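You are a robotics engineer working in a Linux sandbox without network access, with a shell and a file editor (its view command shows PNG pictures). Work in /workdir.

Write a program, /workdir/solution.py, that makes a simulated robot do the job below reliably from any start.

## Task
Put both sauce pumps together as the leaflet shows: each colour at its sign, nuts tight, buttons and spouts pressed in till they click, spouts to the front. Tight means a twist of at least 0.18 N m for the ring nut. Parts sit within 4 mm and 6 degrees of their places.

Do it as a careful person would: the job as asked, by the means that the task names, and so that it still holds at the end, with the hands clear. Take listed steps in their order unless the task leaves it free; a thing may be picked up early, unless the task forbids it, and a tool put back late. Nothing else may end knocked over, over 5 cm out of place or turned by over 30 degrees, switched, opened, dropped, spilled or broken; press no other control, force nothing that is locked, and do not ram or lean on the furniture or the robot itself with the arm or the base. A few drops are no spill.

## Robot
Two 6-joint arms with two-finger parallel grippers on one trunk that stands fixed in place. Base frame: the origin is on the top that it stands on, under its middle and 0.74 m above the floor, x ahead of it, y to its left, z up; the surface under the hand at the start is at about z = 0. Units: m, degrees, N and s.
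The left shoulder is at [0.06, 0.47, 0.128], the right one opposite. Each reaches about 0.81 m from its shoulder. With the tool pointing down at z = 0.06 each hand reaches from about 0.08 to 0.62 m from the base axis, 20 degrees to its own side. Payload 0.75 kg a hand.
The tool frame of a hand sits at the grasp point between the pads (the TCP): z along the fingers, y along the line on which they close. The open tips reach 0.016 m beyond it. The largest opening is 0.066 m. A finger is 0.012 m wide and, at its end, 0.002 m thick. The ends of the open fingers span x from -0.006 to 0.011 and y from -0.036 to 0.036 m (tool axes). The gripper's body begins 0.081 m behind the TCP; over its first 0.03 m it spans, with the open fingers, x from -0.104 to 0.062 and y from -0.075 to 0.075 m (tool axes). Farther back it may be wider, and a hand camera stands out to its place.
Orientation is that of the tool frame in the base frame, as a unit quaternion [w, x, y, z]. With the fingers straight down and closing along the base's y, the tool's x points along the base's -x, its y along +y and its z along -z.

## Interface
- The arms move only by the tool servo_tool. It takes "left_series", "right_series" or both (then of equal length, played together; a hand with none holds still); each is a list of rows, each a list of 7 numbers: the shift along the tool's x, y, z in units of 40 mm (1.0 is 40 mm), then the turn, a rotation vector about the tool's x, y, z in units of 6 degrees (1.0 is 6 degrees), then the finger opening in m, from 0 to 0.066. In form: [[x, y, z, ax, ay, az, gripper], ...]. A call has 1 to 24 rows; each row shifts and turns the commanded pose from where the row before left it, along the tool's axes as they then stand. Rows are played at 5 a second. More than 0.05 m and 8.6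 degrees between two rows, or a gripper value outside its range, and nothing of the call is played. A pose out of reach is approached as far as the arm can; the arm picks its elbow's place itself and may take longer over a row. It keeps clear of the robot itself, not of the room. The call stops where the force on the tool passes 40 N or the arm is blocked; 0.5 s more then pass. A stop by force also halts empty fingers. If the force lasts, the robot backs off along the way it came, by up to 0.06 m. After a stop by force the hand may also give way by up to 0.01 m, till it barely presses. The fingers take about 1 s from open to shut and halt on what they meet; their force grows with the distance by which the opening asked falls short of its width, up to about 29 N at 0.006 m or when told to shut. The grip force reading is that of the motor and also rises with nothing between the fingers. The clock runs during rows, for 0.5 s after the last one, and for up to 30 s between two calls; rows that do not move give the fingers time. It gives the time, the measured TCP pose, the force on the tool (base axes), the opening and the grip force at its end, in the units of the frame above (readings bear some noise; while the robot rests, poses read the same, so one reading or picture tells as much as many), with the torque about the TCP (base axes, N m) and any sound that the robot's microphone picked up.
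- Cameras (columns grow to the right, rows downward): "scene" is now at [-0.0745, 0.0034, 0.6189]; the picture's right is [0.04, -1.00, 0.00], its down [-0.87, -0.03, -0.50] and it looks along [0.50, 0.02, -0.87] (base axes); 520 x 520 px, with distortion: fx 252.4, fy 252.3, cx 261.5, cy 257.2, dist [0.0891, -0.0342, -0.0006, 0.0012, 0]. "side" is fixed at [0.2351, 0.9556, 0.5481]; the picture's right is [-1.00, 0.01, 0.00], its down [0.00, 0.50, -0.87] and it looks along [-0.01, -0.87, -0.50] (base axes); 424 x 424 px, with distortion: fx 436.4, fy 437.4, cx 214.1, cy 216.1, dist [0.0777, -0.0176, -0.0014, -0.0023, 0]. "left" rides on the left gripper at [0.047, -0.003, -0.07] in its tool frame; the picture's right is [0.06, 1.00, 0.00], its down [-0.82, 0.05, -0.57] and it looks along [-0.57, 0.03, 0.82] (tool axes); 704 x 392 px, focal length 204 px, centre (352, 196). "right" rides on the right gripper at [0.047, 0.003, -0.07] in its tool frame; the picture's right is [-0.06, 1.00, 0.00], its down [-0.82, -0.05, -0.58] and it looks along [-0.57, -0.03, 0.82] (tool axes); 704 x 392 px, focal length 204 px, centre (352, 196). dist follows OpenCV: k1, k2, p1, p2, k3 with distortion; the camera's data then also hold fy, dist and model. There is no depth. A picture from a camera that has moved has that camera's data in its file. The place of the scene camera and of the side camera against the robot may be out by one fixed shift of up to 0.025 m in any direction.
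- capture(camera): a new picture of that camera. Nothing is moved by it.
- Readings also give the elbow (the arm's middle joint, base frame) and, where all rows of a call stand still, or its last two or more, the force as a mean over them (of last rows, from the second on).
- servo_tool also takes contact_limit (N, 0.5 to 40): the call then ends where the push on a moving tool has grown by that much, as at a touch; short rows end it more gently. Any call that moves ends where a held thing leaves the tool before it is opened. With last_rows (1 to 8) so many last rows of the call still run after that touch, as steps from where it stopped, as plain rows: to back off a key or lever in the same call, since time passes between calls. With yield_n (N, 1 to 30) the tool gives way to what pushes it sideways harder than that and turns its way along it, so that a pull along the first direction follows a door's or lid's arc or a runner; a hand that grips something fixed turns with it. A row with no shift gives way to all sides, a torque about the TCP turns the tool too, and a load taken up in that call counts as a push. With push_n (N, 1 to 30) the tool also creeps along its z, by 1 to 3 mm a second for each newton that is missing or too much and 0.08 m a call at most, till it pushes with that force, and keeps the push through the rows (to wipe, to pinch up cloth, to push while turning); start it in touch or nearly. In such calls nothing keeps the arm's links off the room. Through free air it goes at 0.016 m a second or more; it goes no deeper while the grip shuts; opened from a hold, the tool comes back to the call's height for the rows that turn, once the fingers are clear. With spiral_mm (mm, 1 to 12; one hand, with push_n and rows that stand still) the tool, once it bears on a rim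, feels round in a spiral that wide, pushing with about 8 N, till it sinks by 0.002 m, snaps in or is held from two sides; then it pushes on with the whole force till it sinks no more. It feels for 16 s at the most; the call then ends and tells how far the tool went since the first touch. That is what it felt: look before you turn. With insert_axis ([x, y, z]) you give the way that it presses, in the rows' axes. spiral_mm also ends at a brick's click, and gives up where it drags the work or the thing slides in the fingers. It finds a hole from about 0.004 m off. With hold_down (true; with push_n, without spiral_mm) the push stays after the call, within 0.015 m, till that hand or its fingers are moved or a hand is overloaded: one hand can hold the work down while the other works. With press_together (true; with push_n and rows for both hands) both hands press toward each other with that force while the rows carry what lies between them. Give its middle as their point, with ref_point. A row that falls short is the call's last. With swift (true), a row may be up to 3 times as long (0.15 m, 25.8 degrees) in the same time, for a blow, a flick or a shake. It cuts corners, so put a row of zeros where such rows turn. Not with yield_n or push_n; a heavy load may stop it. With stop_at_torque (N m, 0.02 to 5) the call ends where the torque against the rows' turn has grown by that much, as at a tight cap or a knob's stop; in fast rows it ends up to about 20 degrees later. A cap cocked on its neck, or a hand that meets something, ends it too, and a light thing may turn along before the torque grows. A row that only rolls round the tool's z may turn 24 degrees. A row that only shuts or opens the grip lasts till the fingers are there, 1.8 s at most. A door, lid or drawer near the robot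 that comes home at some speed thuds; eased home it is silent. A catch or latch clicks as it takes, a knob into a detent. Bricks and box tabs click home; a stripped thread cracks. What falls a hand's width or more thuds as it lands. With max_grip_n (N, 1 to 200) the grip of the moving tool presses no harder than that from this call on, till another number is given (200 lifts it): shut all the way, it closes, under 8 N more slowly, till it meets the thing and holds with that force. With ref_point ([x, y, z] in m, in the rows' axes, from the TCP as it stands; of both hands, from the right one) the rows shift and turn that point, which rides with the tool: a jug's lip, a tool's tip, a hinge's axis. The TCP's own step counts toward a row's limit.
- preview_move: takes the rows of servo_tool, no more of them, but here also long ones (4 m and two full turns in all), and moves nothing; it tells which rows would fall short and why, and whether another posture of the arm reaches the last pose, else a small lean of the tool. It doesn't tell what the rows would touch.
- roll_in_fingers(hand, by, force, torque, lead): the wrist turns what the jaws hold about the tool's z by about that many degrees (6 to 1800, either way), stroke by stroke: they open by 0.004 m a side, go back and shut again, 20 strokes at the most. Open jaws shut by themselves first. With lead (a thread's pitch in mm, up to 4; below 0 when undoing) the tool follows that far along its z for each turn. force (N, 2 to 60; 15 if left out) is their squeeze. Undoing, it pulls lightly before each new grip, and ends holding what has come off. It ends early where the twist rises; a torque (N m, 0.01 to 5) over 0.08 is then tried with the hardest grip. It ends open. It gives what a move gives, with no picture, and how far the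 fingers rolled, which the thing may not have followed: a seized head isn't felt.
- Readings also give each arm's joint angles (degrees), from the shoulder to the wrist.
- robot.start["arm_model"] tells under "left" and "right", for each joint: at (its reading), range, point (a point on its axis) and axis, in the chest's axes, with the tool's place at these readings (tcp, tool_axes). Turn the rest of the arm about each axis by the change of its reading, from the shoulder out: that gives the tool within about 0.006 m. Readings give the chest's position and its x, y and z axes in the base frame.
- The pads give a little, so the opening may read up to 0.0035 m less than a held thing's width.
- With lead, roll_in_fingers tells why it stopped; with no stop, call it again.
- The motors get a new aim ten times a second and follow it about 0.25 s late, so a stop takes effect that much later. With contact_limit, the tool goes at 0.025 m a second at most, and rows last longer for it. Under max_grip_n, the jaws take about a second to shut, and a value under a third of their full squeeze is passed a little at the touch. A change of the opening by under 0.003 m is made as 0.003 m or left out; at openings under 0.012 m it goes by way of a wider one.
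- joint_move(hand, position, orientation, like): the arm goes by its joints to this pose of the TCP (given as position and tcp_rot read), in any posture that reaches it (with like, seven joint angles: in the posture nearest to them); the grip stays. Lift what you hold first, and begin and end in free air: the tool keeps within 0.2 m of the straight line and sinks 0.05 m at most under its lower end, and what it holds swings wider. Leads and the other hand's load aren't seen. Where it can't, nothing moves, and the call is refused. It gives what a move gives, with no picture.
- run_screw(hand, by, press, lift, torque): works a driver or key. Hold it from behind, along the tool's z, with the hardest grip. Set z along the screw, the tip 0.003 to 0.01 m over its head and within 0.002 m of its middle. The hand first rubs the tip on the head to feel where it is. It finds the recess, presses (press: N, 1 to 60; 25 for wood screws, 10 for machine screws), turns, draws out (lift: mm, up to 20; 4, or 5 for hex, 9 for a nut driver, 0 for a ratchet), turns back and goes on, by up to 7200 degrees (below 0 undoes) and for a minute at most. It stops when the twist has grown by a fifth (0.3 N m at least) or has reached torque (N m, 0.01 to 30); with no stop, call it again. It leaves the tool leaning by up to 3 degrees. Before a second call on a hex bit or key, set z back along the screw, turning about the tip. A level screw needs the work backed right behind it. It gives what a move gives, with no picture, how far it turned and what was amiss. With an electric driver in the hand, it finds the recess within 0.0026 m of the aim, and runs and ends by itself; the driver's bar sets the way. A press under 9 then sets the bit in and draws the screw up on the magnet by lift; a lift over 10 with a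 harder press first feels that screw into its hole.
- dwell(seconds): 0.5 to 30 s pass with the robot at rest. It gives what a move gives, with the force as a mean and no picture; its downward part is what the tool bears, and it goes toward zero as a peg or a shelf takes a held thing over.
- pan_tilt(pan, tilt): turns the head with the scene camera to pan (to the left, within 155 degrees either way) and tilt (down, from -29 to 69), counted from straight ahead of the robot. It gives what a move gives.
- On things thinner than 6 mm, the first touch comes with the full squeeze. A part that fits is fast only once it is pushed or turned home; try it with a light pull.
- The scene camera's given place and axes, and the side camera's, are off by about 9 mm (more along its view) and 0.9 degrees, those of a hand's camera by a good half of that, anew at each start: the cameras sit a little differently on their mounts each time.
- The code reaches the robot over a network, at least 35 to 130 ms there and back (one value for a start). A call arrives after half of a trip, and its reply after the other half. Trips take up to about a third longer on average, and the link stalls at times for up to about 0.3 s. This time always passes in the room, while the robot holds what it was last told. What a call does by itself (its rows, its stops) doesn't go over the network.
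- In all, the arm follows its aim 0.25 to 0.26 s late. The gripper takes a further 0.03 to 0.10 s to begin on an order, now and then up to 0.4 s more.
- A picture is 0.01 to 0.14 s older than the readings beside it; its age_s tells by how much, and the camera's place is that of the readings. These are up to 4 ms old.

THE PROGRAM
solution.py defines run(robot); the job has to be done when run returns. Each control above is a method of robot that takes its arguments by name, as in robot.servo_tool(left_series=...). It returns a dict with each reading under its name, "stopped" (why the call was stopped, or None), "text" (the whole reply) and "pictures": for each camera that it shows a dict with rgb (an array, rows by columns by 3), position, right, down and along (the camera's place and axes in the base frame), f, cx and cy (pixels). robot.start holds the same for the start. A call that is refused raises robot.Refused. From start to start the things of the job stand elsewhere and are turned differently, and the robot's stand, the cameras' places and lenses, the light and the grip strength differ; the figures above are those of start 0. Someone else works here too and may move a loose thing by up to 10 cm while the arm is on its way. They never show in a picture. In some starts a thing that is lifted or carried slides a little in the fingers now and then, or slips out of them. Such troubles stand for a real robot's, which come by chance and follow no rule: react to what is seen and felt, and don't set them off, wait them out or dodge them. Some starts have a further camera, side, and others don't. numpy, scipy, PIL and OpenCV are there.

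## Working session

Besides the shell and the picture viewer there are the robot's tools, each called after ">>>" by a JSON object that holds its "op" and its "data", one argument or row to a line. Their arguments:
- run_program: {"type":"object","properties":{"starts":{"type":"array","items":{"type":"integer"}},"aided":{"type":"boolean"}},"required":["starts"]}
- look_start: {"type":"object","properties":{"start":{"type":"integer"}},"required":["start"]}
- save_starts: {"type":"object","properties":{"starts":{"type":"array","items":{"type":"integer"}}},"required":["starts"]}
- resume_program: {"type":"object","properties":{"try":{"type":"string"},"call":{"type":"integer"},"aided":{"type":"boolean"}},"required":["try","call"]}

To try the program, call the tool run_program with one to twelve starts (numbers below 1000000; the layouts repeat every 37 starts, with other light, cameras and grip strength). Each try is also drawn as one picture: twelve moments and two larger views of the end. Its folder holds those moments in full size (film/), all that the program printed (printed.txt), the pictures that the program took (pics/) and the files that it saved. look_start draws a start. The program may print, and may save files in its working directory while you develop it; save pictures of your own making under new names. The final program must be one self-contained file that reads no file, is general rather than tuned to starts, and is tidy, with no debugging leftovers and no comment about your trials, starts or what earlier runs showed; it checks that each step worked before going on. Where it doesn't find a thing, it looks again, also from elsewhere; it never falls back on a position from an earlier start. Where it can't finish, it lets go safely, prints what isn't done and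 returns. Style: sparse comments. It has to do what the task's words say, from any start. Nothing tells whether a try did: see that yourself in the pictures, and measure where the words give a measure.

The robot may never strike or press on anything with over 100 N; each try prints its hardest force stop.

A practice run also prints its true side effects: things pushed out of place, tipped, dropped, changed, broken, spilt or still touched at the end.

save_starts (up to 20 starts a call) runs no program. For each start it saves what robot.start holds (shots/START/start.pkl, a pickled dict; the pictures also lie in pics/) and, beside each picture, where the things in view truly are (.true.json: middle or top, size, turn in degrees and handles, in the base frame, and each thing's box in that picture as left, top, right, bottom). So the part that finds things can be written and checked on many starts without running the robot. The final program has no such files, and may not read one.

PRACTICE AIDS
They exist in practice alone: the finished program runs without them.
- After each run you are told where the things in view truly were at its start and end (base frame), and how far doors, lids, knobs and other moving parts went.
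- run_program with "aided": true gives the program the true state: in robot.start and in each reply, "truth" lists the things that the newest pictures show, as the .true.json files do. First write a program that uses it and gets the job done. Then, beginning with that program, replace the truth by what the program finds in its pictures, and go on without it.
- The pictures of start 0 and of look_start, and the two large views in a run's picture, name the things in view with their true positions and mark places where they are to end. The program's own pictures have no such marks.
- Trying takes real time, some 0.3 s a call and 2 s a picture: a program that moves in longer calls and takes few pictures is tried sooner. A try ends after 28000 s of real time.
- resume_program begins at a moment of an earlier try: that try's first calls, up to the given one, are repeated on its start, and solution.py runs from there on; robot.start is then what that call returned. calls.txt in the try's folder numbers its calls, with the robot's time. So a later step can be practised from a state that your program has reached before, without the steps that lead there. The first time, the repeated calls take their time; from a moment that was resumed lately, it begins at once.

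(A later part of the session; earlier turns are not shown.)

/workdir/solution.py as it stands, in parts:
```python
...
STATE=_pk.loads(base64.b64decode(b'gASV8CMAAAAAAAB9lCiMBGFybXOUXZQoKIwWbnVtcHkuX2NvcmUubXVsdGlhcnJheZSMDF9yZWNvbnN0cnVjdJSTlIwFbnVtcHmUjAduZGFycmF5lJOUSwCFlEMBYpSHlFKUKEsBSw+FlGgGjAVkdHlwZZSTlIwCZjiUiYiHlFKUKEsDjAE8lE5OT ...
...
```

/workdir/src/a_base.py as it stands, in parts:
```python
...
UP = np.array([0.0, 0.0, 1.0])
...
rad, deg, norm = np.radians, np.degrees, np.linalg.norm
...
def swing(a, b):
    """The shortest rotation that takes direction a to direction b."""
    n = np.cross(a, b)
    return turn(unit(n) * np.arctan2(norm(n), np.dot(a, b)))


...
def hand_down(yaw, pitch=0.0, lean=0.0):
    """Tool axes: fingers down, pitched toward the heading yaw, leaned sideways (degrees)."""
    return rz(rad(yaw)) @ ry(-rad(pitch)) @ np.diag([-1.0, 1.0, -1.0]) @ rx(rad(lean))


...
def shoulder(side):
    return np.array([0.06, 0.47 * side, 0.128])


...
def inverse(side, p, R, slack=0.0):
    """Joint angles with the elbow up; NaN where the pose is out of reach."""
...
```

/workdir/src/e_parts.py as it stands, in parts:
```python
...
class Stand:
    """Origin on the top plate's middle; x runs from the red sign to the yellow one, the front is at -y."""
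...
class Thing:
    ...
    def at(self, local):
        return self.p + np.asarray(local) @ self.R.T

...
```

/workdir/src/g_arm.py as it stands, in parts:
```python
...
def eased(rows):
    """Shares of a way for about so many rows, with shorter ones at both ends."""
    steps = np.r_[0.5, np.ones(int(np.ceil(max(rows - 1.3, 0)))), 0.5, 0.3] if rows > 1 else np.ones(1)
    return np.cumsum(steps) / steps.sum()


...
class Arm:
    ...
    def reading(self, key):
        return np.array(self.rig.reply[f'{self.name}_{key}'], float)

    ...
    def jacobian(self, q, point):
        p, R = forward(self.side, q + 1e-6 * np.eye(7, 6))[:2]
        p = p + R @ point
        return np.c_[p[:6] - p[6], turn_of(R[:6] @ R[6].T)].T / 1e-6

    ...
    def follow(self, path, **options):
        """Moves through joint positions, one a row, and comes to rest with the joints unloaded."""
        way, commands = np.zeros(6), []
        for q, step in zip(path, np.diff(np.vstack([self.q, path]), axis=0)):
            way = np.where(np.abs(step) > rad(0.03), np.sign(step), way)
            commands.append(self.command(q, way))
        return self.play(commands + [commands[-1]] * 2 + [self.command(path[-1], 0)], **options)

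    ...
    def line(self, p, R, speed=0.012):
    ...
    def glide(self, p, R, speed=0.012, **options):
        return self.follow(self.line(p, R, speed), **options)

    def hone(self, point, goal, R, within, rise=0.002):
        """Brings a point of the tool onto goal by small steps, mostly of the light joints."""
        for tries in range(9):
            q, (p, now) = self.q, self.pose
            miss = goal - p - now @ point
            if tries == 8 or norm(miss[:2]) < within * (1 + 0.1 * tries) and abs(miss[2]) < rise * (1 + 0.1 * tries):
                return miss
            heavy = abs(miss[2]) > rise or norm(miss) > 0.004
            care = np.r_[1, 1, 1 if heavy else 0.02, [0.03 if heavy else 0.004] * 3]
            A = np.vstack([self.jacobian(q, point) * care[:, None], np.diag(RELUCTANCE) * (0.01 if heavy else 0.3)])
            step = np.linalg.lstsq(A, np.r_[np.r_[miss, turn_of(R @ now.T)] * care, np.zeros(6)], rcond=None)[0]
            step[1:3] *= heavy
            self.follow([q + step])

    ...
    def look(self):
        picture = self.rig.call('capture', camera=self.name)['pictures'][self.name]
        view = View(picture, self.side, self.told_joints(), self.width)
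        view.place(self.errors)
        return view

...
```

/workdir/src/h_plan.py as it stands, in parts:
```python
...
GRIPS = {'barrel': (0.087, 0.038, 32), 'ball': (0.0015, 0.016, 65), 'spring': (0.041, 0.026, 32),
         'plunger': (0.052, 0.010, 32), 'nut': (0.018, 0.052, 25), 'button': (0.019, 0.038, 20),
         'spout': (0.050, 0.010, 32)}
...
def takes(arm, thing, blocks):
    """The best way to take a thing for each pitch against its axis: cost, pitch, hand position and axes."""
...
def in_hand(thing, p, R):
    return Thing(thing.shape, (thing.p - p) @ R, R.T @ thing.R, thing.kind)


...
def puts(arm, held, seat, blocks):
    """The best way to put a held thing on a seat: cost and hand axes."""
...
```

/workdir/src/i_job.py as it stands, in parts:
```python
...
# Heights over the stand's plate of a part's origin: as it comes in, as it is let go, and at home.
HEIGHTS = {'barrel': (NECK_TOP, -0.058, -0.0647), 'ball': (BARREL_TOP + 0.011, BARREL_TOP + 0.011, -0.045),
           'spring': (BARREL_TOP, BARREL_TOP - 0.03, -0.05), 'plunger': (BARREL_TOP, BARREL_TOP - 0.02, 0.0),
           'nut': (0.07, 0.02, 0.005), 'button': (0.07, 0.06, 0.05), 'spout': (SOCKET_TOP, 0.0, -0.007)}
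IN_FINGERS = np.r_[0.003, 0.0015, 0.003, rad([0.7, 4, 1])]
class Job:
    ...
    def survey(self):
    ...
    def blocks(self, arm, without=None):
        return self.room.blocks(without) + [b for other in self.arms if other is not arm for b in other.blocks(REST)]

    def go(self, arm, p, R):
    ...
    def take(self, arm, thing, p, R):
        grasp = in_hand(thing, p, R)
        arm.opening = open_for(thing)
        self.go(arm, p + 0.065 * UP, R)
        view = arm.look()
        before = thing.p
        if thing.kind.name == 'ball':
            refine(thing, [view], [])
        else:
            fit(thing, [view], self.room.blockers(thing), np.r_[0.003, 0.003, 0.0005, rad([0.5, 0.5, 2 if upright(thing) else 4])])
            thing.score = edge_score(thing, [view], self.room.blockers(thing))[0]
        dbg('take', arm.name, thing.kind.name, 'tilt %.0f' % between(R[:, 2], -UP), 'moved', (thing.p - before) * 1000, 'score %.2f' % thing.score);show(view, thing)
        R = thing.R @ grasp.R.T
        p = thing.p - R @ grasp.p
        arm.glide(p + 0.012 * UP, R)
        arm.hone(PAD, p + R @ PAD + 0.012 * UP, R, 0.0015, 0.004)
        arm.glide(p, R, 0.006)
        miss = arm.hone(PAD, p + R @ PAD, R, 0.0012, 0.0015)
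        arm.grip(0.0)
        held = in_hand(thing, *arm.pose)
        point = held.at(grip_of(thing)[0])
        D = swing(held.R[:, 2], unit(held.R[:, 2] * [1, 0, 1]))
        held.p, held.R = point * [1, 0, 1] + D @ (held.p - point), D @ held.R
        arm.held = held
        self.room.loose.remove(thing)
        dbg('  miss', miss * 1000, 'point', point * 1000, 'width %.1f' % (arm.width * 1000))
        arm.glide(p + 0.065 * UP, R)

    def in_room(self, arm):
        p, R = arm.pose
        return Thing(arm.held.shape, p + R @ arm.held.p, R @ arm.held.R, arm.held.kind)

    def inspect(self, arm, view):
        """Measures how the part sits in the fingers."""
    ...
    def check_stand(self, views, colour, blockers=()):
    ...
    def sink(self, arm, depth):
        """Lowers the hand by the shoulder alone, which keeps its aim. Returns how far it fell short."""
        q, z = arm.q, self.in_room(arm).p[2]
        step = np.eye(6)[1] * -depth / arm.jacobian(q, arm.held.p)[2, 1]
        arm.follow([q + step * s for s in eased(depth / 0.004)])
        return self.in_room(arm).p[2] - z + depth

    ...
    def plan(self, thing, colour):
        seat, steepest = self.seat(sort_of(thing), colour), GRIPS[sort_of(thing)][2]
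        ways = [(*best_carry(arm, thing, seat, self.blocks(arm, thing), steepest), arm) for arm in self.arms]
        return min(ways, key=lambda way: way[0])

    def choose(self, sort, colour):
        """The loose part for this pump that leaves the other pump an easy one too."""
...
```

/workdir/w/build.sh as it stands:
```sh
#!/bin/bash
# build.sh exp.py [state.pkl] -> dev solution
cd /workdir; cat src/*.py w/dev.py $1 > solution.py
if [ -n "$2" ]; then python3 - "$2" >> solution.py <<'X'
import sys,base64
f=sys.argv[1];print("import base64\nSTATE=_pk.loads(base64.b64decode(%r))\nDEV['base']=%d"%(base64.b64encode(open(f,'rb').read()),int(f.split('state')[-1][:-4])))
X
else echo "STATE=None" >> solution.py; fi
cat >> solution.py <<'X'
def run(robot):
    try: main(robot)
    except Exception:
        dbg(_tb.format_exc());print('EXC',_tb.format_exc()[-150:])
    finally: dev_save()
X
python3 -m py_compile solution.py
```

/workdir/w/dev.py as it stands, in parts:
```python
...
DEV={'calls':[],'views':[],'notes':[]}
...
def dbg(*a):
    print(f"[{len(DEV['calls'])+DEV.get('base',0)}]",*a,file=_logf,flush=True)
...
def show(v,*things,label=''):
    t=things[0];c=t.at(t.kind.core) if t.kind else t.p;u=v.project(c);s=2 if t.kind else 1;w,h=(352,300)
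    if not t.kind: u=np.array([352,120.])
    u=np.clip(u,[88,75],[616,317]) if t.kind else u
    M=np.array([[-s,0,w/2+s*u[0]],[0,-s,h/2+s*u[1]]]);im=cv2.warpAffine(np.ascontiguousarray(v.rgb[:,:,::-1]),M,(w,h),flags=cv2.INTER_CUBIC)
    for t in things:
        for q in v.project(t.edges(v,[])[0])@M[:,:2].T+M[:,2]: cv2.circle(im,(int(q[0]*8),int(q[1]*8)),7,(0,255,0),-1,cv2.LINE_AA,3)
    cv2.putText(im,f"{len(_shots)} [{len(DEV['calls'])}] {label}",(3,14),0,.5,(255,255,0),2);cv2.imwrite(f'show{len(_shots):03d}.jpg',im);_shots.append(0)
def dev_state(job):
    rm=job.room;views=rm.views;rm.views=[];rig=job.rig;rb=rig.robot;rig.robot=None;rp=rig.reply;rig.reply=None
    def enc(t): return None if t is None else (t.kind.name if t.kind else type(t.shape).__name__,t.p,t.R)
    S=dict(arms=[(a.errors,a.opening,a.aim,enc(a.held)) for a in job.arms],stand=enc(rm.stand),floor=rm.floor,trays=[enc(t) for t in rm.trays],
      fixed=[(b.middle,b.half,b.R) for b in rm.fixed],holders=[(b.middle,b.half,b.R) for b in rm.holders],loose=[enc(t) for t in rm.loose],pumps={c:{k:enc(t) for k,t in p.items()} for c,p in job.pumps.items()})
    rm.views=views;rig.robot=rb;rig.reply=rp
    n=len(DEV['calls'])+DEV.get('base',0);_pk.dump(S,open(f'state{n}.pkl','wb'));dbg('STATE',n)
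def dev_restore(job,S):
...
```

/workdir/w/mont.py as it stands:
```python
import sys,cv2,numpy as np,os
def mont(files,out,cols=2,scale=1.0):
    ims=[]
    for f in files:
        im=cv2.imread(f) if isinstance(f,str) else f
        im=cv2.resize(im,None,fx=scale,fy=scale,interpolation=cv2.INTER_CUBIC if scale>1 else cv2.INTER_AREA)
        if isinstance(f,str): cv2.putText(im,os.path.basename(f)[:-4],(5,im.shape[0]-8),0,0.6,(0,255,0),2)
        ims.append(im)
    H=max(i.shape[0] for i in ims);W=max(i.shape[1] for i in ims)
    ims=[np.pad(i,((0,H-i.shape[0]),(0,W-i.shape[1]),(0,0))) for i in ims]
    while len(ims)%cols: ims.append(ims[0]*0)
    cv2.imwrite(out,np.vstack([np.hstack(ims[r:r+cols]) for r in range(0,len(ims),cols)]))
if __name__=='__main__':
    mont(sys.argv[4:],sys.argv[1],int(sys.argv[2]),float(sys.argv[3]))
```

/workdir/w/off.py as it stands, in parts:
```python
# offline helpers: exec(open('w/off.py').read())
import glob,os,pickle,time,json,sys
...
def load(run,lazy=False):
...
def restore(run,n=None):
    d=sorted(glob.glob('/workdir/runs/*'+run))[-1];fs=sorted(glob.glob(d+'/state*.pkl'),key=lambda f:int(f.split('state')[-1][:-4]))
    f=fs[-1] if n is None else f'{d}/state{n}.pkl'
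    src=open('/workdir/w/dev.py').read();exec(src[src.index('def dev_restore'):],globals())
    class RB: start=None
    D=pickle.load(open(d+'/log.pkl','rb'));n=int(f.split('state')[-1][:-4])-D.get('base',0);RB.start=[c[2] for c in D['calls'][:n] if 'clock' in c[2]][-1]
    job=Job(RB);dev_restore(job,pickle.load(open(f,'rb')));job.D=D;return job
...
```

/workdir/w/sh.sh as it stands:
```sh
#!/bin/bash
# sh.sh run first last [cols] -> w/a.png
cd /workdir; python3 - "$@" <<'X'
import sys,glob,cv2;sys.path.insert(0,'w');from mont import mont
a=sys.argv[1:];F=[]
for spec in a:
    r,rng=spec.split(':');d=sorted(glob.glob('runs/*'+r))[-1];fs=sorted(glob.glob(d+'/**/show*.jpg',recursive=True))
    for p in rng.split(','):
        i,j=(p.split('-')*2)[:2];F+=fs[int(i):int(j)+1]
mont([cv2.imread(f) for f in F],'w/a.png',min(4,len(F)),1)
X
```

View /workdir/start0/pics/000_scene.png

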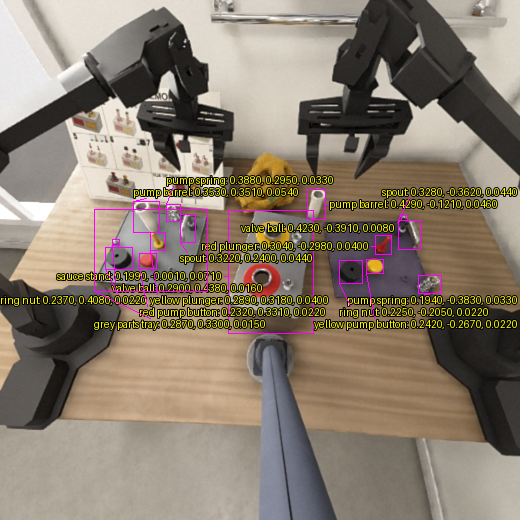

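```bash
cd /workdir; python3 - <<'X'
import re
s=open('src/g_arm.py').read()
s=s.replace('''    def hone(self,''','''    def by_shoulder(self, rise, speed):
        """A path up or down by the shoulder alone, which keeps the hand's aim better than a straight one."""
        q = self.q
        step = np.eye(6)[1] * rise / self.jacobian(q, np.zeros(3))[2, 1]
        return [q + step * s for s in eased(abs(rise) / speed)]

    def lift(self, rise):
        p, R = self.pose
        try:
            path = self.line(p + rise * UP, R)
        except Trouble:
            path = self.by_shoulder(rise, 0.012)
        self.follow(path)

    def hone(self,''')
open('src/g_arm.py','w').write(s)
s=open('src/i_job.py').read()
s=s.replace('''        q, z = arm.q, self.in_room(arm).p[2]
        step = np.eye(6)[1] * -depth / arm.jacobian(q, arm.held.p)[2, 1]
        arm.follow([q + step * s for s in eased(depth / 0.004)])
''','''        z = self.in_room(arm).p[2]
        arm.follow(arm.by_shoulder(-depth, 0.004))
''')
s=s.replace('''        p, R = arm.pose
        arm.glide(p + 0.04 * UP, R)
''','''        arm.lift(0.04)
''').replace("        arm.glide(p + 0.065 * UP, R)\n","        arm.lift(0.065)\n")
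s=s.replace("0.011, -0.045)","0.011, -0.0527)").replace("BARREL_TOP - 0.03, -0.05)","BARREL_TOP - 0.03, -0.0607)").replace("BARREL_TOP - 0.02, 0.0)","BARREL_TOP - 0.02, -0.0107)")
open('src/i_job.py','w').write(s)
X
cat >> w/dev.py <<'X'
def dev_truth(job,*names):
    T=[c[2]['truth'] for c in DEV['calls'] if c[2].get('truth')]
    if not T: return
    T=T[-1];T=T['things'] if isinstance(T,dict) else T
    for t in T:
        if t['centre'][2]>0.06 or any(n in t['name'] for n in names): dbg('   T',t['name'],np.array(t['centre'])*1000,'yaw',t.get('yaw'),'tilt',t.get('tilt'))
X
cat > w/e_1.py <<'X'
def main(robot):
    job=Job(robot)
    if STATE: dev_restore(job,STATE)
    else: job.survey();dev_state(job)
    for s in ('barrel','ball','spring','plunger'):
        if s in job.pumps['red']: continue
        job.step(s);dev_truth(job);dev_state(job)
X
w/build.sh w/e_1.py runs/013_start5/state109.pkl; tail -5 runs/013_start5/calls.txt; ls runs/013_start5; python3 -c "
import json;print(json.load(open('shots/5/pics/000_scene.true.json'))['things'][0])"
```

```text
138 258.2 s capture
139 259.6 s servo_tool
140 261.0 s servo_tool
141 262.4 s servo_tool
142 263.5 s servo_tool
calls.txt
dbg.txt
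film
film.png
log.pkl
pics
printed.txt
show000.jpg
show001.jpg
show002.jpg
show003.jpg
show004.jpg
show005.jpg
show006.jpg
show007.jpg
show008.jpg
show009.jpg
show010.jpg
show011.jpg
show012.jpg
show013.jpg
show014.jpg
solution.py
state109.pkl
{'name': 'sauce stand', 'centre': [0.277, -0.006, 0.071], 'size': [0.254, 0.144, 0.141], 'yaw': -172.0, 'tilt': 0, 'foot_top_z': [0.0, 0.141], 'box': [216, 198, 294, 316]}
```

>>> {"op": "resume_program", "data": {
  "try": "013_start5",
  "call": 109,
  "aided": true
}}

```text
start 5: the program ran to its end; ended at 424 s after 117 calls; force stops 0; side effects: none; picture: runs/014_start5/film.png
truly, at the start (base frame, m): sauce stand middle [0.277, -0.006, 0.071], turned -172.0 degrees; pump barrel middle [0.359, 0.232, 0.054], turned -80.0 degrees; valve ball middle [0.325, 0.096, 0.008], turned -3.0 degrees; pump spring middle [0.438, 0.289, 0.033], turned -75.0 degrees; red plunger middle [0.299, -0.39, 0.04], turned 101.0 degrees; pump barrel middle [0.389, -0.211, 0.054], turned 166.0 degrees; valve ball middle [0.246, -0.286, 0.016], turned 137.0 degrees; pump spring middle [0.206, -0.338, 0.025], turned -30.0 degrees; yellow plunger middle [0.214, 0.147, 0.032], turned -6.0 degrees; ring nut middle [0.27, 0.322, 0.022], turned -78.0 degrees; red pump button middle [0.305, 0.196, 0.022], turned 4.0 degrees; spout middle [0.396, 0.182, 0.044], turned -78.0 degrees; ring nut middle [0.311, -0.229, 0.022], turned 9.0 degrees; yellow pump button middle [0.301, -0.305, 0.022], turned -84.0 degrees; spout middle [0.404, -0.381, 0.044], turned -84.0 degrees; grey parts tray middle [0.34, 0.26, 0.015], turned -78.0 degrees
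truly, at the end (base frame, m): sauce stand middle [0.277, -0.006, 0.071], turned -172.0 degrees; pump barrel middle [0.22, -0.029, 0.107], turned -115.0 degrees; pump spring middle [0.22, -0.028, 0.096], turned -119.0 degrees; red plunger middle [0.338, -0.013, 0.153], turned 52.0 degrees; pump barrel middle [0.338, -0.013, 0.107], turned -172.0 degrees; pump spring middle [0.338, -0.012, 0.096], turned -144.0 degrees; yellow plunger middle [0.22, -0.029, 0.153], turned -20.0 degrees; ring nut middle [0.27, 0.322, 0.022], turned -78.0 degrees; red pump button middle [0.305, 0.196, 0.022], turned 4.0 degrees; spout middle [0.396, 0.182, 0.044], turned -78.0 degrees; ring nut middle [0.314, -0.228, 0.022], turned 9.0 degrees; yellow pump button middle [0.305, -0.305, 0.022], turned -84.0 degrees; spout middle [0.407, -0.381, 0.044], turned -84.0 degrees; purple parts tray middle [0.359, -0.297, 0.015], turned -84.0 degrees; grey parts tray middle [0.34, 0.26, 0.015], turned -78.0 degrees; yellow t-shirt middle [0.568, -0.033, 0.038], its own corners (two of the hem, then the upper outer ends) [[0.653, -0.044, 0.002], [0.563, -0.06, 0.002], [0.55, 0.067, 0.001], [0.625, -0.108, 0.002]], the middle of its top edge [0.479, 0.028, 0.001], 17% lying open
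```

```bash
cd /workdir; cat runs/014_start5/dbg.txt; ls runs/014_start5 | wc -l; w/sh.sh 014_start5:8-23
```

```text
[109] STEP ball red 3.0
[112] take right ball tilt 8 moved [ 0.12 -0.64  0.04] score 0.48
[116]   miss [-0.22  0.52  0.8 ] point [ 2.59 -0.35  9.21] width 14.2
[119]   neck moved [-0.45  0.99  0.16] score 0.62
[123]   hone [-0.08  0.58  1.66] lean 15.9
[126] STEP ball yellow 5.2
[129] take left ball tilt 30 moved [-0.62  0.19  0.03] score 0.48
[132]   miss [-0.08  0.21  1.08] point [3.5  0.57 8.92] width 14.2
[136]   neck moved [-0.18 -1.18 -0.17] score 0.55
[144]   hone [-0.94  0.3  -0.17] lean 29.8
[147]    T sauce stand [277.  -6.  71.] yaw -172.0 tilt 0
[147]    T pump barrel [220. -29. 107.] yaw -112.0 tilt 0
[147]    T valve ball [220. -29.  73.] yaw 136.0 tilt 123
[147]    T pump barrel [339. -12. 107.] yaw -169.0 tilt 0
[147]    T valve ball [339. -12.  73.] yaw 68.0 tilt 41
[147] STATE 147
[147] STEP spring red 1.4
[152] take right spring tilt 8 moved [-0.24  0.19 -0.06] score 0.35
[156]   miss [-0.93  0.61  1.11] point [ 1.89 -0.04  9.19] width 24.3
[160]   in hand [0.13 0.47 0.82] [ 0.06  0.02 -0.02] score 0.36 width 24.3
[160]   neck moved [ 0.39  1.68 -0.17] score 0.62
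[162]   hone [-0.55  0.34  2.04] lean 0.3
[163]   sink short 0.1 [ 0.42 -0.31 -9.91] [-5.8 -9.9 -6.9]
[164]   down [ 0.07  0.01 -3.31] [13.1 21.4  7.5]
[167] STEP spring yellow 1.1
[170] take left spring tilt 9 moved [-0.   -0.02  0.03] score 0.46
[174]   miss [-0.39 -0.66 -0.31] point [ 2.1  -0.43 10.32] width 23.9
[177]   in hand [-1.28  0.43 -0.49] [-0.07 -1.74  0.01] score 0.27 width 23.9
[177]   neck moved [ 0.21 -1.43  0.06] score 0.64
[181]   hone [-0.77  0.08  1.15] lean 0.3
[182]   sink short 0.5 [ 0.47 -1.46 -8.69] [ -5.1  18.6 -10.5]
[183]   down [-0.2  -2.39  0.46] [  6.7 -21.1   7.2]
[186]    T sauce stand [277.  -6.  71.] yaw -172.0 tilt 0
[186]    T pump barrel [220. -28. 107.] yaw -115.0 tilt 0
[186]    T valve ball [220. -28.  73.] yaw 133.0 tilt 123
[186]    T pump spring [220. -28.  96.] yaw -119.0 tilt 0
[186]    T pump barrel [338. -12. 107.] yaw -170.0 tilt 0
[186]    T valve ball [338. -12.  73.] yaw 68.0 tilt 40
[186]    T pump spring [338. -11.  96.] yaw -142.0 tilt 0
[186] STATE 186
[186] STEP plunger red 0.5
[189] take right red plunger tilt 14 moved [ 2.06  1.64 -0.02] score 0.55
[192]   miss [1.09 0.04 1.14] point [ 2.9  -0.34  9.09] width 8.5
[195]   in hand [0.36 0.61 0.29] [ 0.02 -0.08 -0.01] score 0.45 width 8.5
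[195]   neck moved [-0.31  1.05 -0.01] score 0.60
[197]   hone [ 0.47 -0.18 -0.9 ] lean 0.3
[198]   sink short -1.2 [ 0.33  0.55 -8.27] [4.5 9.  2.6]
[199]   down [-0.2   0.33  1.32] [-1.3 -2.4 -4.6]
[202] STEP plunger yellow 0.2
[205] take left yellow plunger tilt 8 moved [ 0.19 -0.42  0.01] score 0.52
[210]   miss [ 0.45 -0.76  0.69] point [2.39 0.48 9.42] width 8.6
[213]   in hand [-0.44  1.25  0.87] [ 0.05  0.1  -0.02] score 0.36 width 8.6
[213]   neck moved [ 0.12 -1.08 -0.05] score 0.65
[221]   hone [ 0.3  -1.17 -4.64] lean 0.8
[222]   sink short -2.5 [-0.61 -0.09 -5.85] [  2.7 -10.4   2.9]
[223]   down [ 0.54 -0.67  0.42] [  4.6 -12.6   5. ]
[226]    T sauce stand [277.  -6.  71.] yaw -172.0 tilt 0
[226]    T pump barrel [220. -29. 107.] yaw -115.0 tilt 0
[226]    T valve ball [220. -29.  73.] yaw 133.0 tilt 123
[226]    T pump spring [220. -28.  96.] yaw -119.0 tilt 0
[226]    T red plunger [338. -13. 153.] yaw 52.0 tilt 0
[226]    T pump barrel [338. -13. 107.] yaw -172.0 tilt 0
[226]    T valve ball [338. -13.  73.] yaw 66.0 tilt 40
[226]    T pump spring [338. -12.  96.] yaw -144.0 tilt 0
[226]    T yellow plunger [220. -29. 153.] yaw -20.0 tilt 0
[226] STATE 226
35
```

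View /workdir/w/a.png

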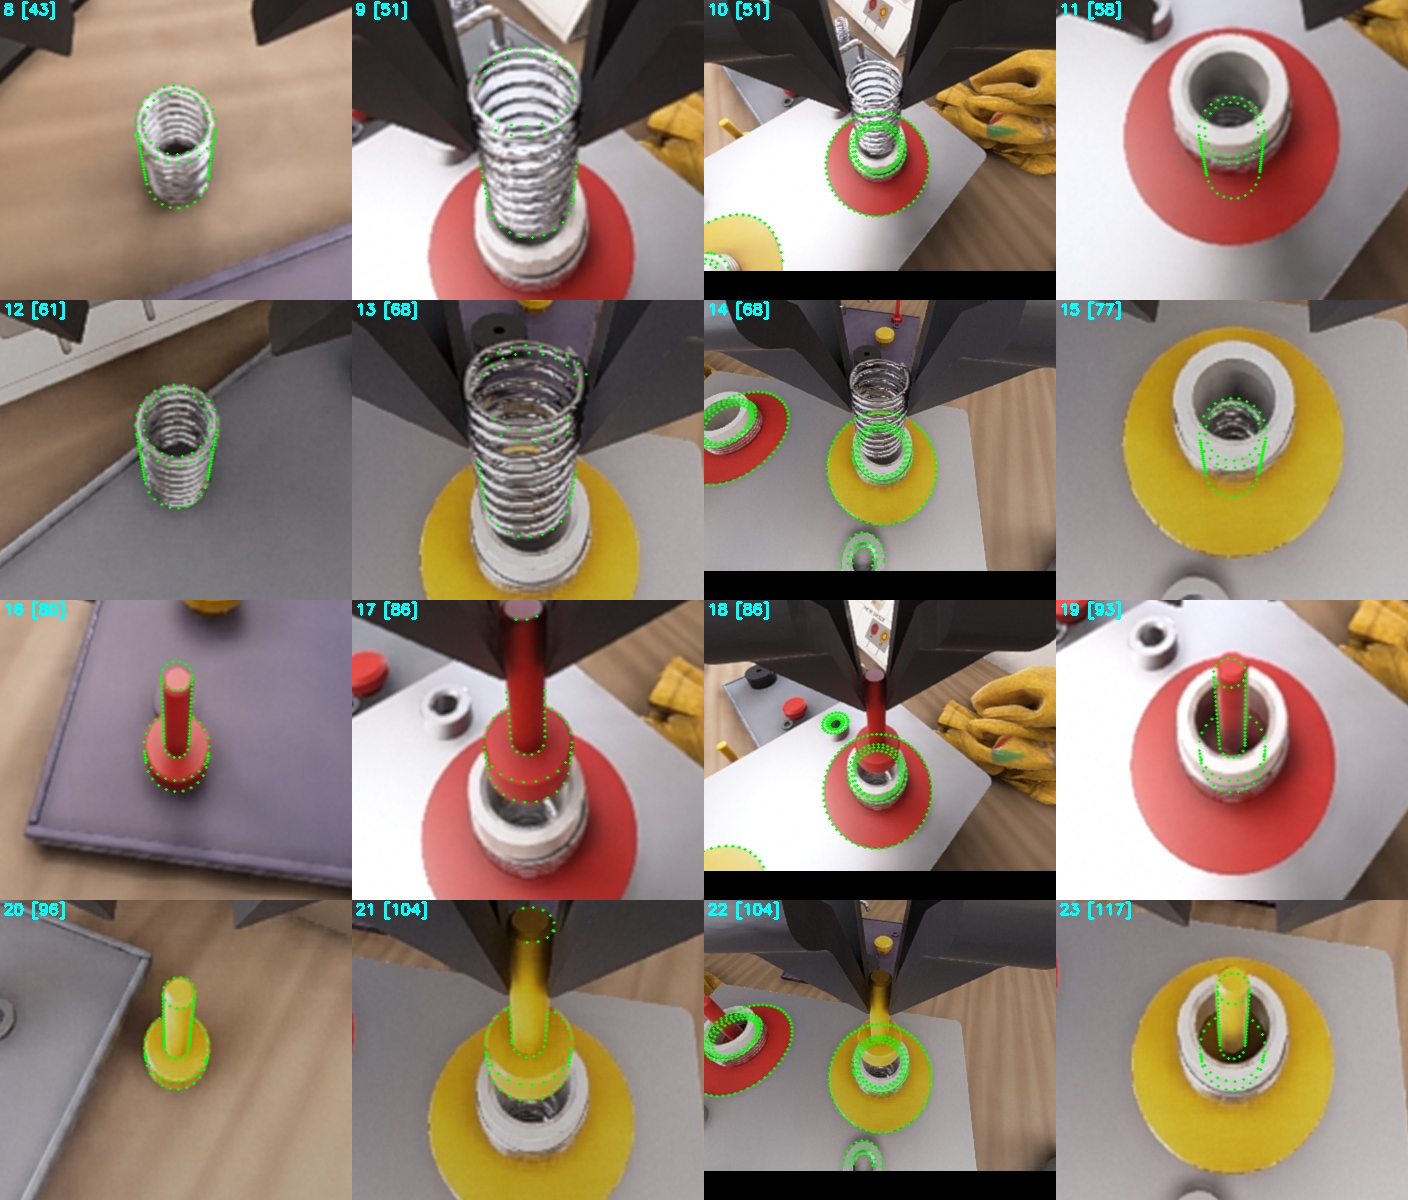

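```bash
cd /workdir; python3 - <<'X'
s=open('src/i_job.py').read()
s=s.replace("BARREL_TOP - 0.03, -0.0607)","BARREL_TOP - 0.03, -0.0547)").replace("BARREL_TOP - 0.02, -0.0107)","BARREL_TOP - 0.02, -0.0047)")
s=s.replace("'nut': (0.07, 0.02, 0.005)","'nut': (0.060, 0.016, 0.004)")
open('src/i_job.py','w').write(s)
X
cat > w/e_2.py <<'X'
def main(robot):
    job=Job(robot);dev_restore(job,STATE)
    for c,p in job.pumps.items(): p['plunger'].p=job.seat('plunger',c).home
    GRIPS['nut']=(0.014,0.052,0)
    for colour in ('red',):
        thing=job.choose('nut',colour);cost,p,R,arm=job.plan(thing,colour);dbg('STEP',colour,cost)
        job.take(arm,thing,p,R)
        seat=job.seat('nut',colour);cost,R=puts(arm,arm.held,seat,job.blocks(arm))
        job.go(arm,seat.entry+0.014*UP-R@arm.held.p-0.035*R[:,0],R)
        v=arm.look();job.inspect(arm,v);job.check_stand([v],colour,[job.in_room(arm)])
        seat=job.seat('nut',colour);rod=job.pumps[colour]['plunger'];show(v,rod)
        R=swing(R@arm.held.R[:,2],UP)@R
        arm.glide(seat.entry+0.008*UP-R@arm.held.p,R)
        arm.glide(seat.entry-0.018*UP-R@arm.held.p,R,0.006)
        miss=arm.hone(arm.held.p+arm.held.R[:,2]*0.024,seat.entry+0.006*UP,R,0.0005);dbg('hone',miss*1000)
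        v=arm.look();show(v,job.in_room(arm),rod)
        for i in range(5):
            short=job.sink(arm,0.006);dbg('sink',short*1000,(job.in_room(arm).p-job.room.stand.at(Stand.NECKS[colour]))*1000,arm.reading('contact_force'))
            v=arm.look();show(v,job.in_room(arm),rod);dev_truth(job)
            if short>0.004: break
        dev_state(job)
X
w/build.sh w/e_2.py runs/014_start5/state226.pkl; tail -2 runs/014_start5/calls.txt
```

```text
225 424.1 s servo_tool
226 424.2 s capture
```

>>> {"op": "resume_program", "data": {
  "try": "014_start5",
  "call": 226,
  "aided": true
}}

```text
start 5: the program ran to its end; ended at 425 s after 0 calls; force stops 0; side effects: none; picture: runs/015_start5/film.png
truly, at the start (base frame, m): sauce stand middle [0.277, -0.006, 0.071], turned -172.0 degrees; pump barrel middle [0.359, 0.232, 0.054], turned -80.0 degrees; valve ball middle [0.325, 0.096, 0.008], turned -3.0 degrees; pump spring middle [0.438, 0.289, 0.033], turned -75.0 degrees; red plunger middle [0.299, -0.39, 0.04], turned 101.0 degrees; pump barrel middle [0.389, -0.211, 0.054], turned 166.0 degrees; valve ball middle [0.246, -0.286, 0.016], turned 137.0 degrees; pump spring middle [0.206, -0.338, 0.025], turned -30.0 degrees; yellow plunger middle [0.214, 0.147, 0.032], turned -6.0 degrees; ring nut middle [0.27, 0.322, 0.022], turned -78.0 degrees; red pump button middle [0.305, 0.196, 0.022], turned 4.0 degrees; spout middle [0.396, 0.182, 0.044], turned -78.0 degrees; ring nut middle [0.311, -0.229, 0.022], turned 9.0 degrees; yellow pump button middle [0.301, -0.305, 0.022], turned -84.0 degrees; spout middle [0.404, -0.381, 0.044], turned -84.0 degrees; grey parts tray middle [0.34, 0.26, 0.015], turned -78.0 degrees
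truly, at the end (base frame, m): sauce stand middle [0.277, -0.006, 0.071], turned -172.0 degrees; pump barrel middle [0.22, -0.028, 0.107], turned -114.0 degrees; pump spring middle [0.22, -0.028, 0.096], turned -114.0 degrees; red plunger middle [0.338, -0.012, 0.153], turned 53.0 degrees; pump barrel middle [0.338, -0.013, 0.107], turned -170.0 degrees; pump spring middle [0.339, -0.012, 0.096], turned -137.0 degrees; yellow plunger middle [0.22, -0.029, 0.153], turned -21.0 degrees; ring nut middle [0.27, 0.322, 0.022], turned -78.0 degrees; red pump button middle [0.305, 0.196, 0.022], turned 4.0 degrees; spout middle [0.396, 0.182, 0.044], turned -78.0 degrees; ring nut middle [0.314, -0.228, 0.022], turned 9.0 degrees; yellow pump button middle [0.305, -0.305, 0.022], turned -84.0 degrees; spout middle [0.407, -0.381, 0.044], turned -84.0 degrees; purple parts tray middle [0.359, -0.297, 0.015], turned -84.0 degrees; grey parts tray middle [0.34, 0.26, 0.015], turned -78.0 degrees; yellow t-shirt middle [0.568, -0.033, 0.038], its own corners (two of the hem, then the upper outer ends) [[0.653, -0.044, 0.002], [0.563, -0.06, 0.002], [0.55, 0.067, 0.001], [0.625, -0.108, 0.002]], the middle of its top edge [0.479, 0.028, 0.001], 17% lying open
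EXC  - p) @ R, R.T @ thing.R, thing.kind)
                               ~~~~~~~~^~~
TypeError: unsupported operand type(s) for -: 'float' and 'NoneType'
```

```bash
cd /workdir; cat runs/015_start5/dbg.txt | head -3; cat > /tmp/t.py <<'X'
exec(open('w/off.py').read())
job=restore('014_start5')
for t in job.room.loose:
  if t.kind.name=='nut':
    for a in job.arms:
        W=takes(a,t,job.blocks(a,t));print(t.p,a.name,[(w[1],round(w[0],1)) for w in W])
        for c in job.pumps:
            print('   ',c,norm((job.seat('nut',c).home-shoulder(a.side))[:2]),[(w[1],round(puts(a,in_hand(t,*w[2:]),job.seat('nut',c),job.blocks(a,t))[0],1)) for w in W if abs(w[1])<35])
for z in (.12,.14,.16,.18,.2,.22,.24):
    r=np.arange(.4,.6,.001);P=shoulder(1)*[1,1,0]+np.c_[r*.5,-r*.866,0*r+z]
    print(z,[r[np.isfinite(inverse(1,P,np.tile(hand_down(-60,p),(len(r),1,1)))).all(1)].max() for p in (0,3,5,8)])
print([ (j['range']) for j in pickle.load(open('shots/0/start.pkl','rb'))['arm_model']['left']['joints']] if 'joints' in pickle.load(open('shots/0/start.pkl','rb'))['arm_model']['left'] else pickle.load(open('shots/0/start.pkl','rb'))['arm_model']['left'])
X
python3 /tmp/t.py
```

```text
[226] STEP red inf
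[226] Traceback (most recent call last):
  File "solution.py", line 1396, in run
[0.27 0.32 0.01] left [(np.int64(-50), np.float64(1.0)), (np.int64(-42), np.float64(0.7)), (np.int64(-36), np.float64(0.5)), (np.int64(-30), np.float64(0.4)), (np.int64(-22), np.float64(0.3)), (np.int64(-15), np.float64(0.2)), (np.int64(-8), np.float64(0.1)), (np.int64(0), np.float64(0.1)), (np.int64(8), np.float64(0.2)), (np.int64(15), np.float64(0.3)), (np.int64(22), np.float64(0.4)), (np.int64(30), np.float64(0.6)), (np.int64(38), np.float64(0.8)), (np.int64(44), np.float64(0.9)), (np.int64(50), np.float64(1.1)), (np.int64(57), np.float64(1.4))]
    red 0.5587613906887219 [(np.int64(-30), np.float64(0.4)), (np.int64(-22), np.float64(0.4)), (np.int64(-15), np.float64(0.6)), (np.int64(-8), np.float64(inf)), (np.int64(0), np.float64(inf)), (np.int64(8), np.float64(inf)), (np.int64(15), np.float64(0.4)), (np.int64(22), np.float64(0.2)), (np.int64(30), np.float64(0.2))]
    yellow 0.5259585486629424 [(np.int64(-30), np.float64(0.3)), (np.int64(-22), np.float64(0.3)), (np.int64(-15), np.float64(0.4)), (np.int64(-8), np.float64(0.5)), (np.int64(0), np.float64(inf)), (np.int64(8), np.float64(0.3)), (np.int64(15), np.float64(0.2)), (np.int64(22), np.float64(0.2)), (np.int64(30), np.float64(0.2))]
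[0.27 0.32 0.01] right []
    red 0.5334567965909146 []
    yellow 0.4666717023440081 []
[ 0.31 -0.23  0.01] left []
    red 0.5587613906887219 []
    yellow 0.5259585486629424 []
[ 0.31 -0.23  0.01] right [(np.int64(-50), np.float64(1.5)), (np.int64(-42), np.float64(0.8)), (np.int64(-36), np.float64(0.7)), (np.int64(-30), np.float64(0.6)), (np.int64(-22), np.float64(0.4)), (np.int64(-15), np.float64(0.3)), (np.int64(-8), np.float64(0.2)), (np.int64(0), np.float64(0.2)), (np.int64(8), np.float64(0.2)), (np.int64(15), np.float64(0.3)), (np.int64(22), np.float64(0.4)), (np.int64(30), np.float64(0.6)), (np.int64(38), np.float64(0.8)), (np.int64(44), np.float64(1.1)), (np.int64(50), np.float64(1.6)), (np.int64(57), np.float64(2.0))]
    red 0.5334567965909146 [(np.int64(-30), np.float64(0.3)), (np.int64(-22), np.float64(0.3)), (np.int64(-15), np.float64(0.4)), (np.int64(-8), np.float64(0.6)), (np.int64(0), np.float64(inf)), (np.int64(8), np.float64(0.5)), (np.int64(15), np.float64(0.2)), (np.int64(22), np.float64(0.2)), (np.int64(30), np.float64(0.2))]
    yellow 0.4666717023440081 [(np.int64(-30), np.float64(0.3)), (np.int64(-22), np.float64(0.3)), (np.int64(-15), np.float64(0.3)), (np.int64(-8), np.float64(0.3)), (np.int64(0), np.float64(0.2)), (np.int64(8), np.float64(0.2)), (np.int64(15), np.float64(0.2)), (np.int64(22), np.float64(0.2)), (np.int64(30), np.float64(0.2))]
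0.12 [np.float64(0.5690000000000002), np.float64(0.5790000000000002), np.float64(0.5870000000000002), np.float64(0.5970000000000002)]
0.14 [np.float64(0.5620000000000002), np.float64(0.5720000000000002), np.float64(0.5790000000000002), np.float64(0.5900000000000002)]
0.16 [np.float64(0.5540000000000002), np.float64(0.5640000000000002), np.float64(0.5720000000000002), np.float64(0.5820000000000002)]
0.18 [np.float64(0.5450000000000002), np.float64(0.5560000000000002), np.float64(0.5630000000000002), np.float64(0.5740000000000002)]
0.2 [np.float64(0.5350000000000001), np.float64(0.5460000000000002), np.float64(0.5530000000000002), np.float64(0.5640000000000002)]
0.22 [np.float64(0.5250000000000001), np.float64(0.5350000000000001), np.float64(0.5430000000000001), np.float64(0.5540000000000002)]
0.24 [np.float64(0.5130000000000001), np.float64(0.5240000000000001), np.float64(0.5310000000000001), np.float64(0.5420000000000001)]
{'at': [50.36, 9.35, 0.0, 69.19, -0.03, 102.08, 50.37], 'range': [[-175.0, 175.0], [-104.0, 70.0], [0.0, 0.0], [2.0, 178.0], [-175.0, 175.0], [-105.0, 126.0], [-175.0, 175.0]], 'point': [[0.06, 0.47, -0.048], [0.06, 0.47, 0.0], [0.06, 0.47, 0.0], [0.1286, 0.3872, 0.2864], [0.2536, 0.2363, 0.3261], [0.3162, 0.1608, 0.346], [0.3155, 0.1617, 0.2412]], 'axis': [[0.0, 0.0, -1.0], [0.7701, 0.638, 0.0], [0.0, 0.0, 0.0], [0.7701, 0.638, 0.0], [-0.6252, 0.7547, -0.1987], [0.77, 0.6381, 0.0006], [0.0065, -0.0088, 0.9999]], 'slides': [False, False, False, False, False, False, False], 'tcp': [0.3149, 0.1625, 0.1462], 'tool_axes': [[-1.0, -0.0011, 0.0057], [-0.001, 1.0, 0.0088], [-0.0057, 0.0088, -0.9999]]}
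```

```bash
cd /workdir; sed -i "s/GRIPS\['nut'\]=(0.014,0.052,0)/GRIPS['nut']=(0.016,0.052,25)/" w/e_2.py
sed -i "s/job.go(arm,seat.entry+0.014\*UP-R@arm.held.p-0.035\*R\[:,0\],R)/job.go(arm,seat.entry+0.014*UP-R@arm.held.p-0.035*unit(R[:,0]*[1,1,0]),R)/; s/for colour in ('red',)/for colour in ('yellow',)/; s/thing=job.choose('nut',colour)/thing=[t for t in job.room.loose if t.kind.name=='nut' and t.p[1]<0][0]/" w/e_2.py
w/build.sh w/e_2.py runs/014_start5/state226.pkl
```

```text
(no output)
```

>>> {"op": "resume_program", "data": {
  "try": "014_start5",
  "call": 226,
  "aided": true
}}

```text
start 5: the program ran to its end; ended at 465 s after 23 calls; force stops 0; side effects: sp nut1 is still touched; picture: runs/016_start5/film.png
truly, at the start (base frame, m): sauce stand middle [0.277, -0.006, 0.071], turned -172.0 degrees; pump barrel middle [0.359, 0.232, 0.054], turned -80.0 degrees; valve ball middle [0.325, 0.096, 0.008], turned -3.0 degrees; pump spring middle [0.438, 0.289, 0.033], turned -75.0 degrees; red plunger middle [0.299, -0.39, 0.04], turned 101.0 degrees; pump barrel middle [0.389, -0.211, 0.054], turned 166.0 degrees; valve ball middle [0.246, -0.286, 0.016], turned 137.0 degrees; pump spring middle [0.206, -0.338, 0.025], turned -30.0 degrees; yellow plunger middle [0.214, 0.147, 0.032], turned -6.0 degrees; ring nut middle [0.27, 0.322, 0.022], turned -78.0 degrees; red pump button middle [0.305, 0.196, 0.022], turned 4.0 degrees; spout middle [0.396, 0.182, 0.044], turned -78.0 degrees; ring nut middle [0.311, -0.229, 0.022], turned 9.0 degrees; yellow pump button middle [0.301, -0.305, 0.022], turned -84.0 degrees; spout middle [0.404, -0.381, 0.044], turned -84.0 degrees; grey parts tray middle [0.34, 0.26, 0.015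], turned -78.0 degrees
truly, at the end (base frame, m): sauce stand middle [0.277, -0.006, 0.071], turned -172.0 degrees; pump barrel middle [0.221, -0.028, 0.109], turned -114.0 degrees; red plunger middle [0.338, -0.012, 0.153], turned 53.0 degrees; pump barrel middle [0.338, -0.013, 0.107], turned -170.0 degrees; yellow plunger middle [0.215, -0.04, 0.153], turned -20.0 degrees; ring nut middle [0.27, 0.322, 0.022], turned -78.0 degrees; red pump button middle [0.305, 0.196, 0.022], turned 4.0 degrees; spout middle [0.396, 0.182, 0.044], turned -78.0 degrees; ring nut middle [0.222, -0.019, 0.177], turned -11.0 degrees; yellow pump button middle [0.305, -0.305, 0.022], turned -84.0 degrees; spout middle [0.407, -0.381, 0.044], turned -84.0 degrees; grey parts tray middle [0.34, 0.26, 0.015], turned -78.0 degrees; purple parts tray middle [0.359, -0.297, 0.015], turned -84.0 degrees; yellow t-shirt middle [0.568, -0.033, 0.038], its own corners (two of the hem, then the upper outer ends) [[0.653, -0.044, 0.002], [0.563, -0.06, 0.002], [0.55, 0.067, 0.001], [0.625, -0.108, 0.002]], the middle of its top edge [0.479, 0.028, 0.001], 17% lying open; sauce pump leaflet middle [0.596, 0.392, 0.133], turned -90.0 degrees
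```

```bash
cd /workdir; grep -v "T \(sauce\|pump\|valve\|red pl\)" runs/016_start5/dbg.txt; w/sh.sh 016_start5:0-11
```

```text
[226] STEP yellow 0.5260790655486383
[229] take right nut tilt 1 moved [ 2.69  0.51 -0.04] score 0.46
[233]   miss [0.81 0.2  1.4 ] point [ 2.86 -0.7   8.73] width 50.6
[236]   in hand [0.01 0.38 2.24] [-0.04  0.18 -0.  ] score 0.18 width 50.2
[236]   neck moved [0.06 1.51 0.02] score 0.64
[246] hone [-0.07 -3.88 -3.55]
[248] sink 5.4543998932558235 [ 0.44  6.59 45.02] [3.4 8.4 7. ]
[249]    T yellow plunger [215. -40. 153.] yaw -20.0 tilt 27
[249]    T ring nut [222. -19. 177.] yaw -11.0 tilt 29
[249] STATE 249
```

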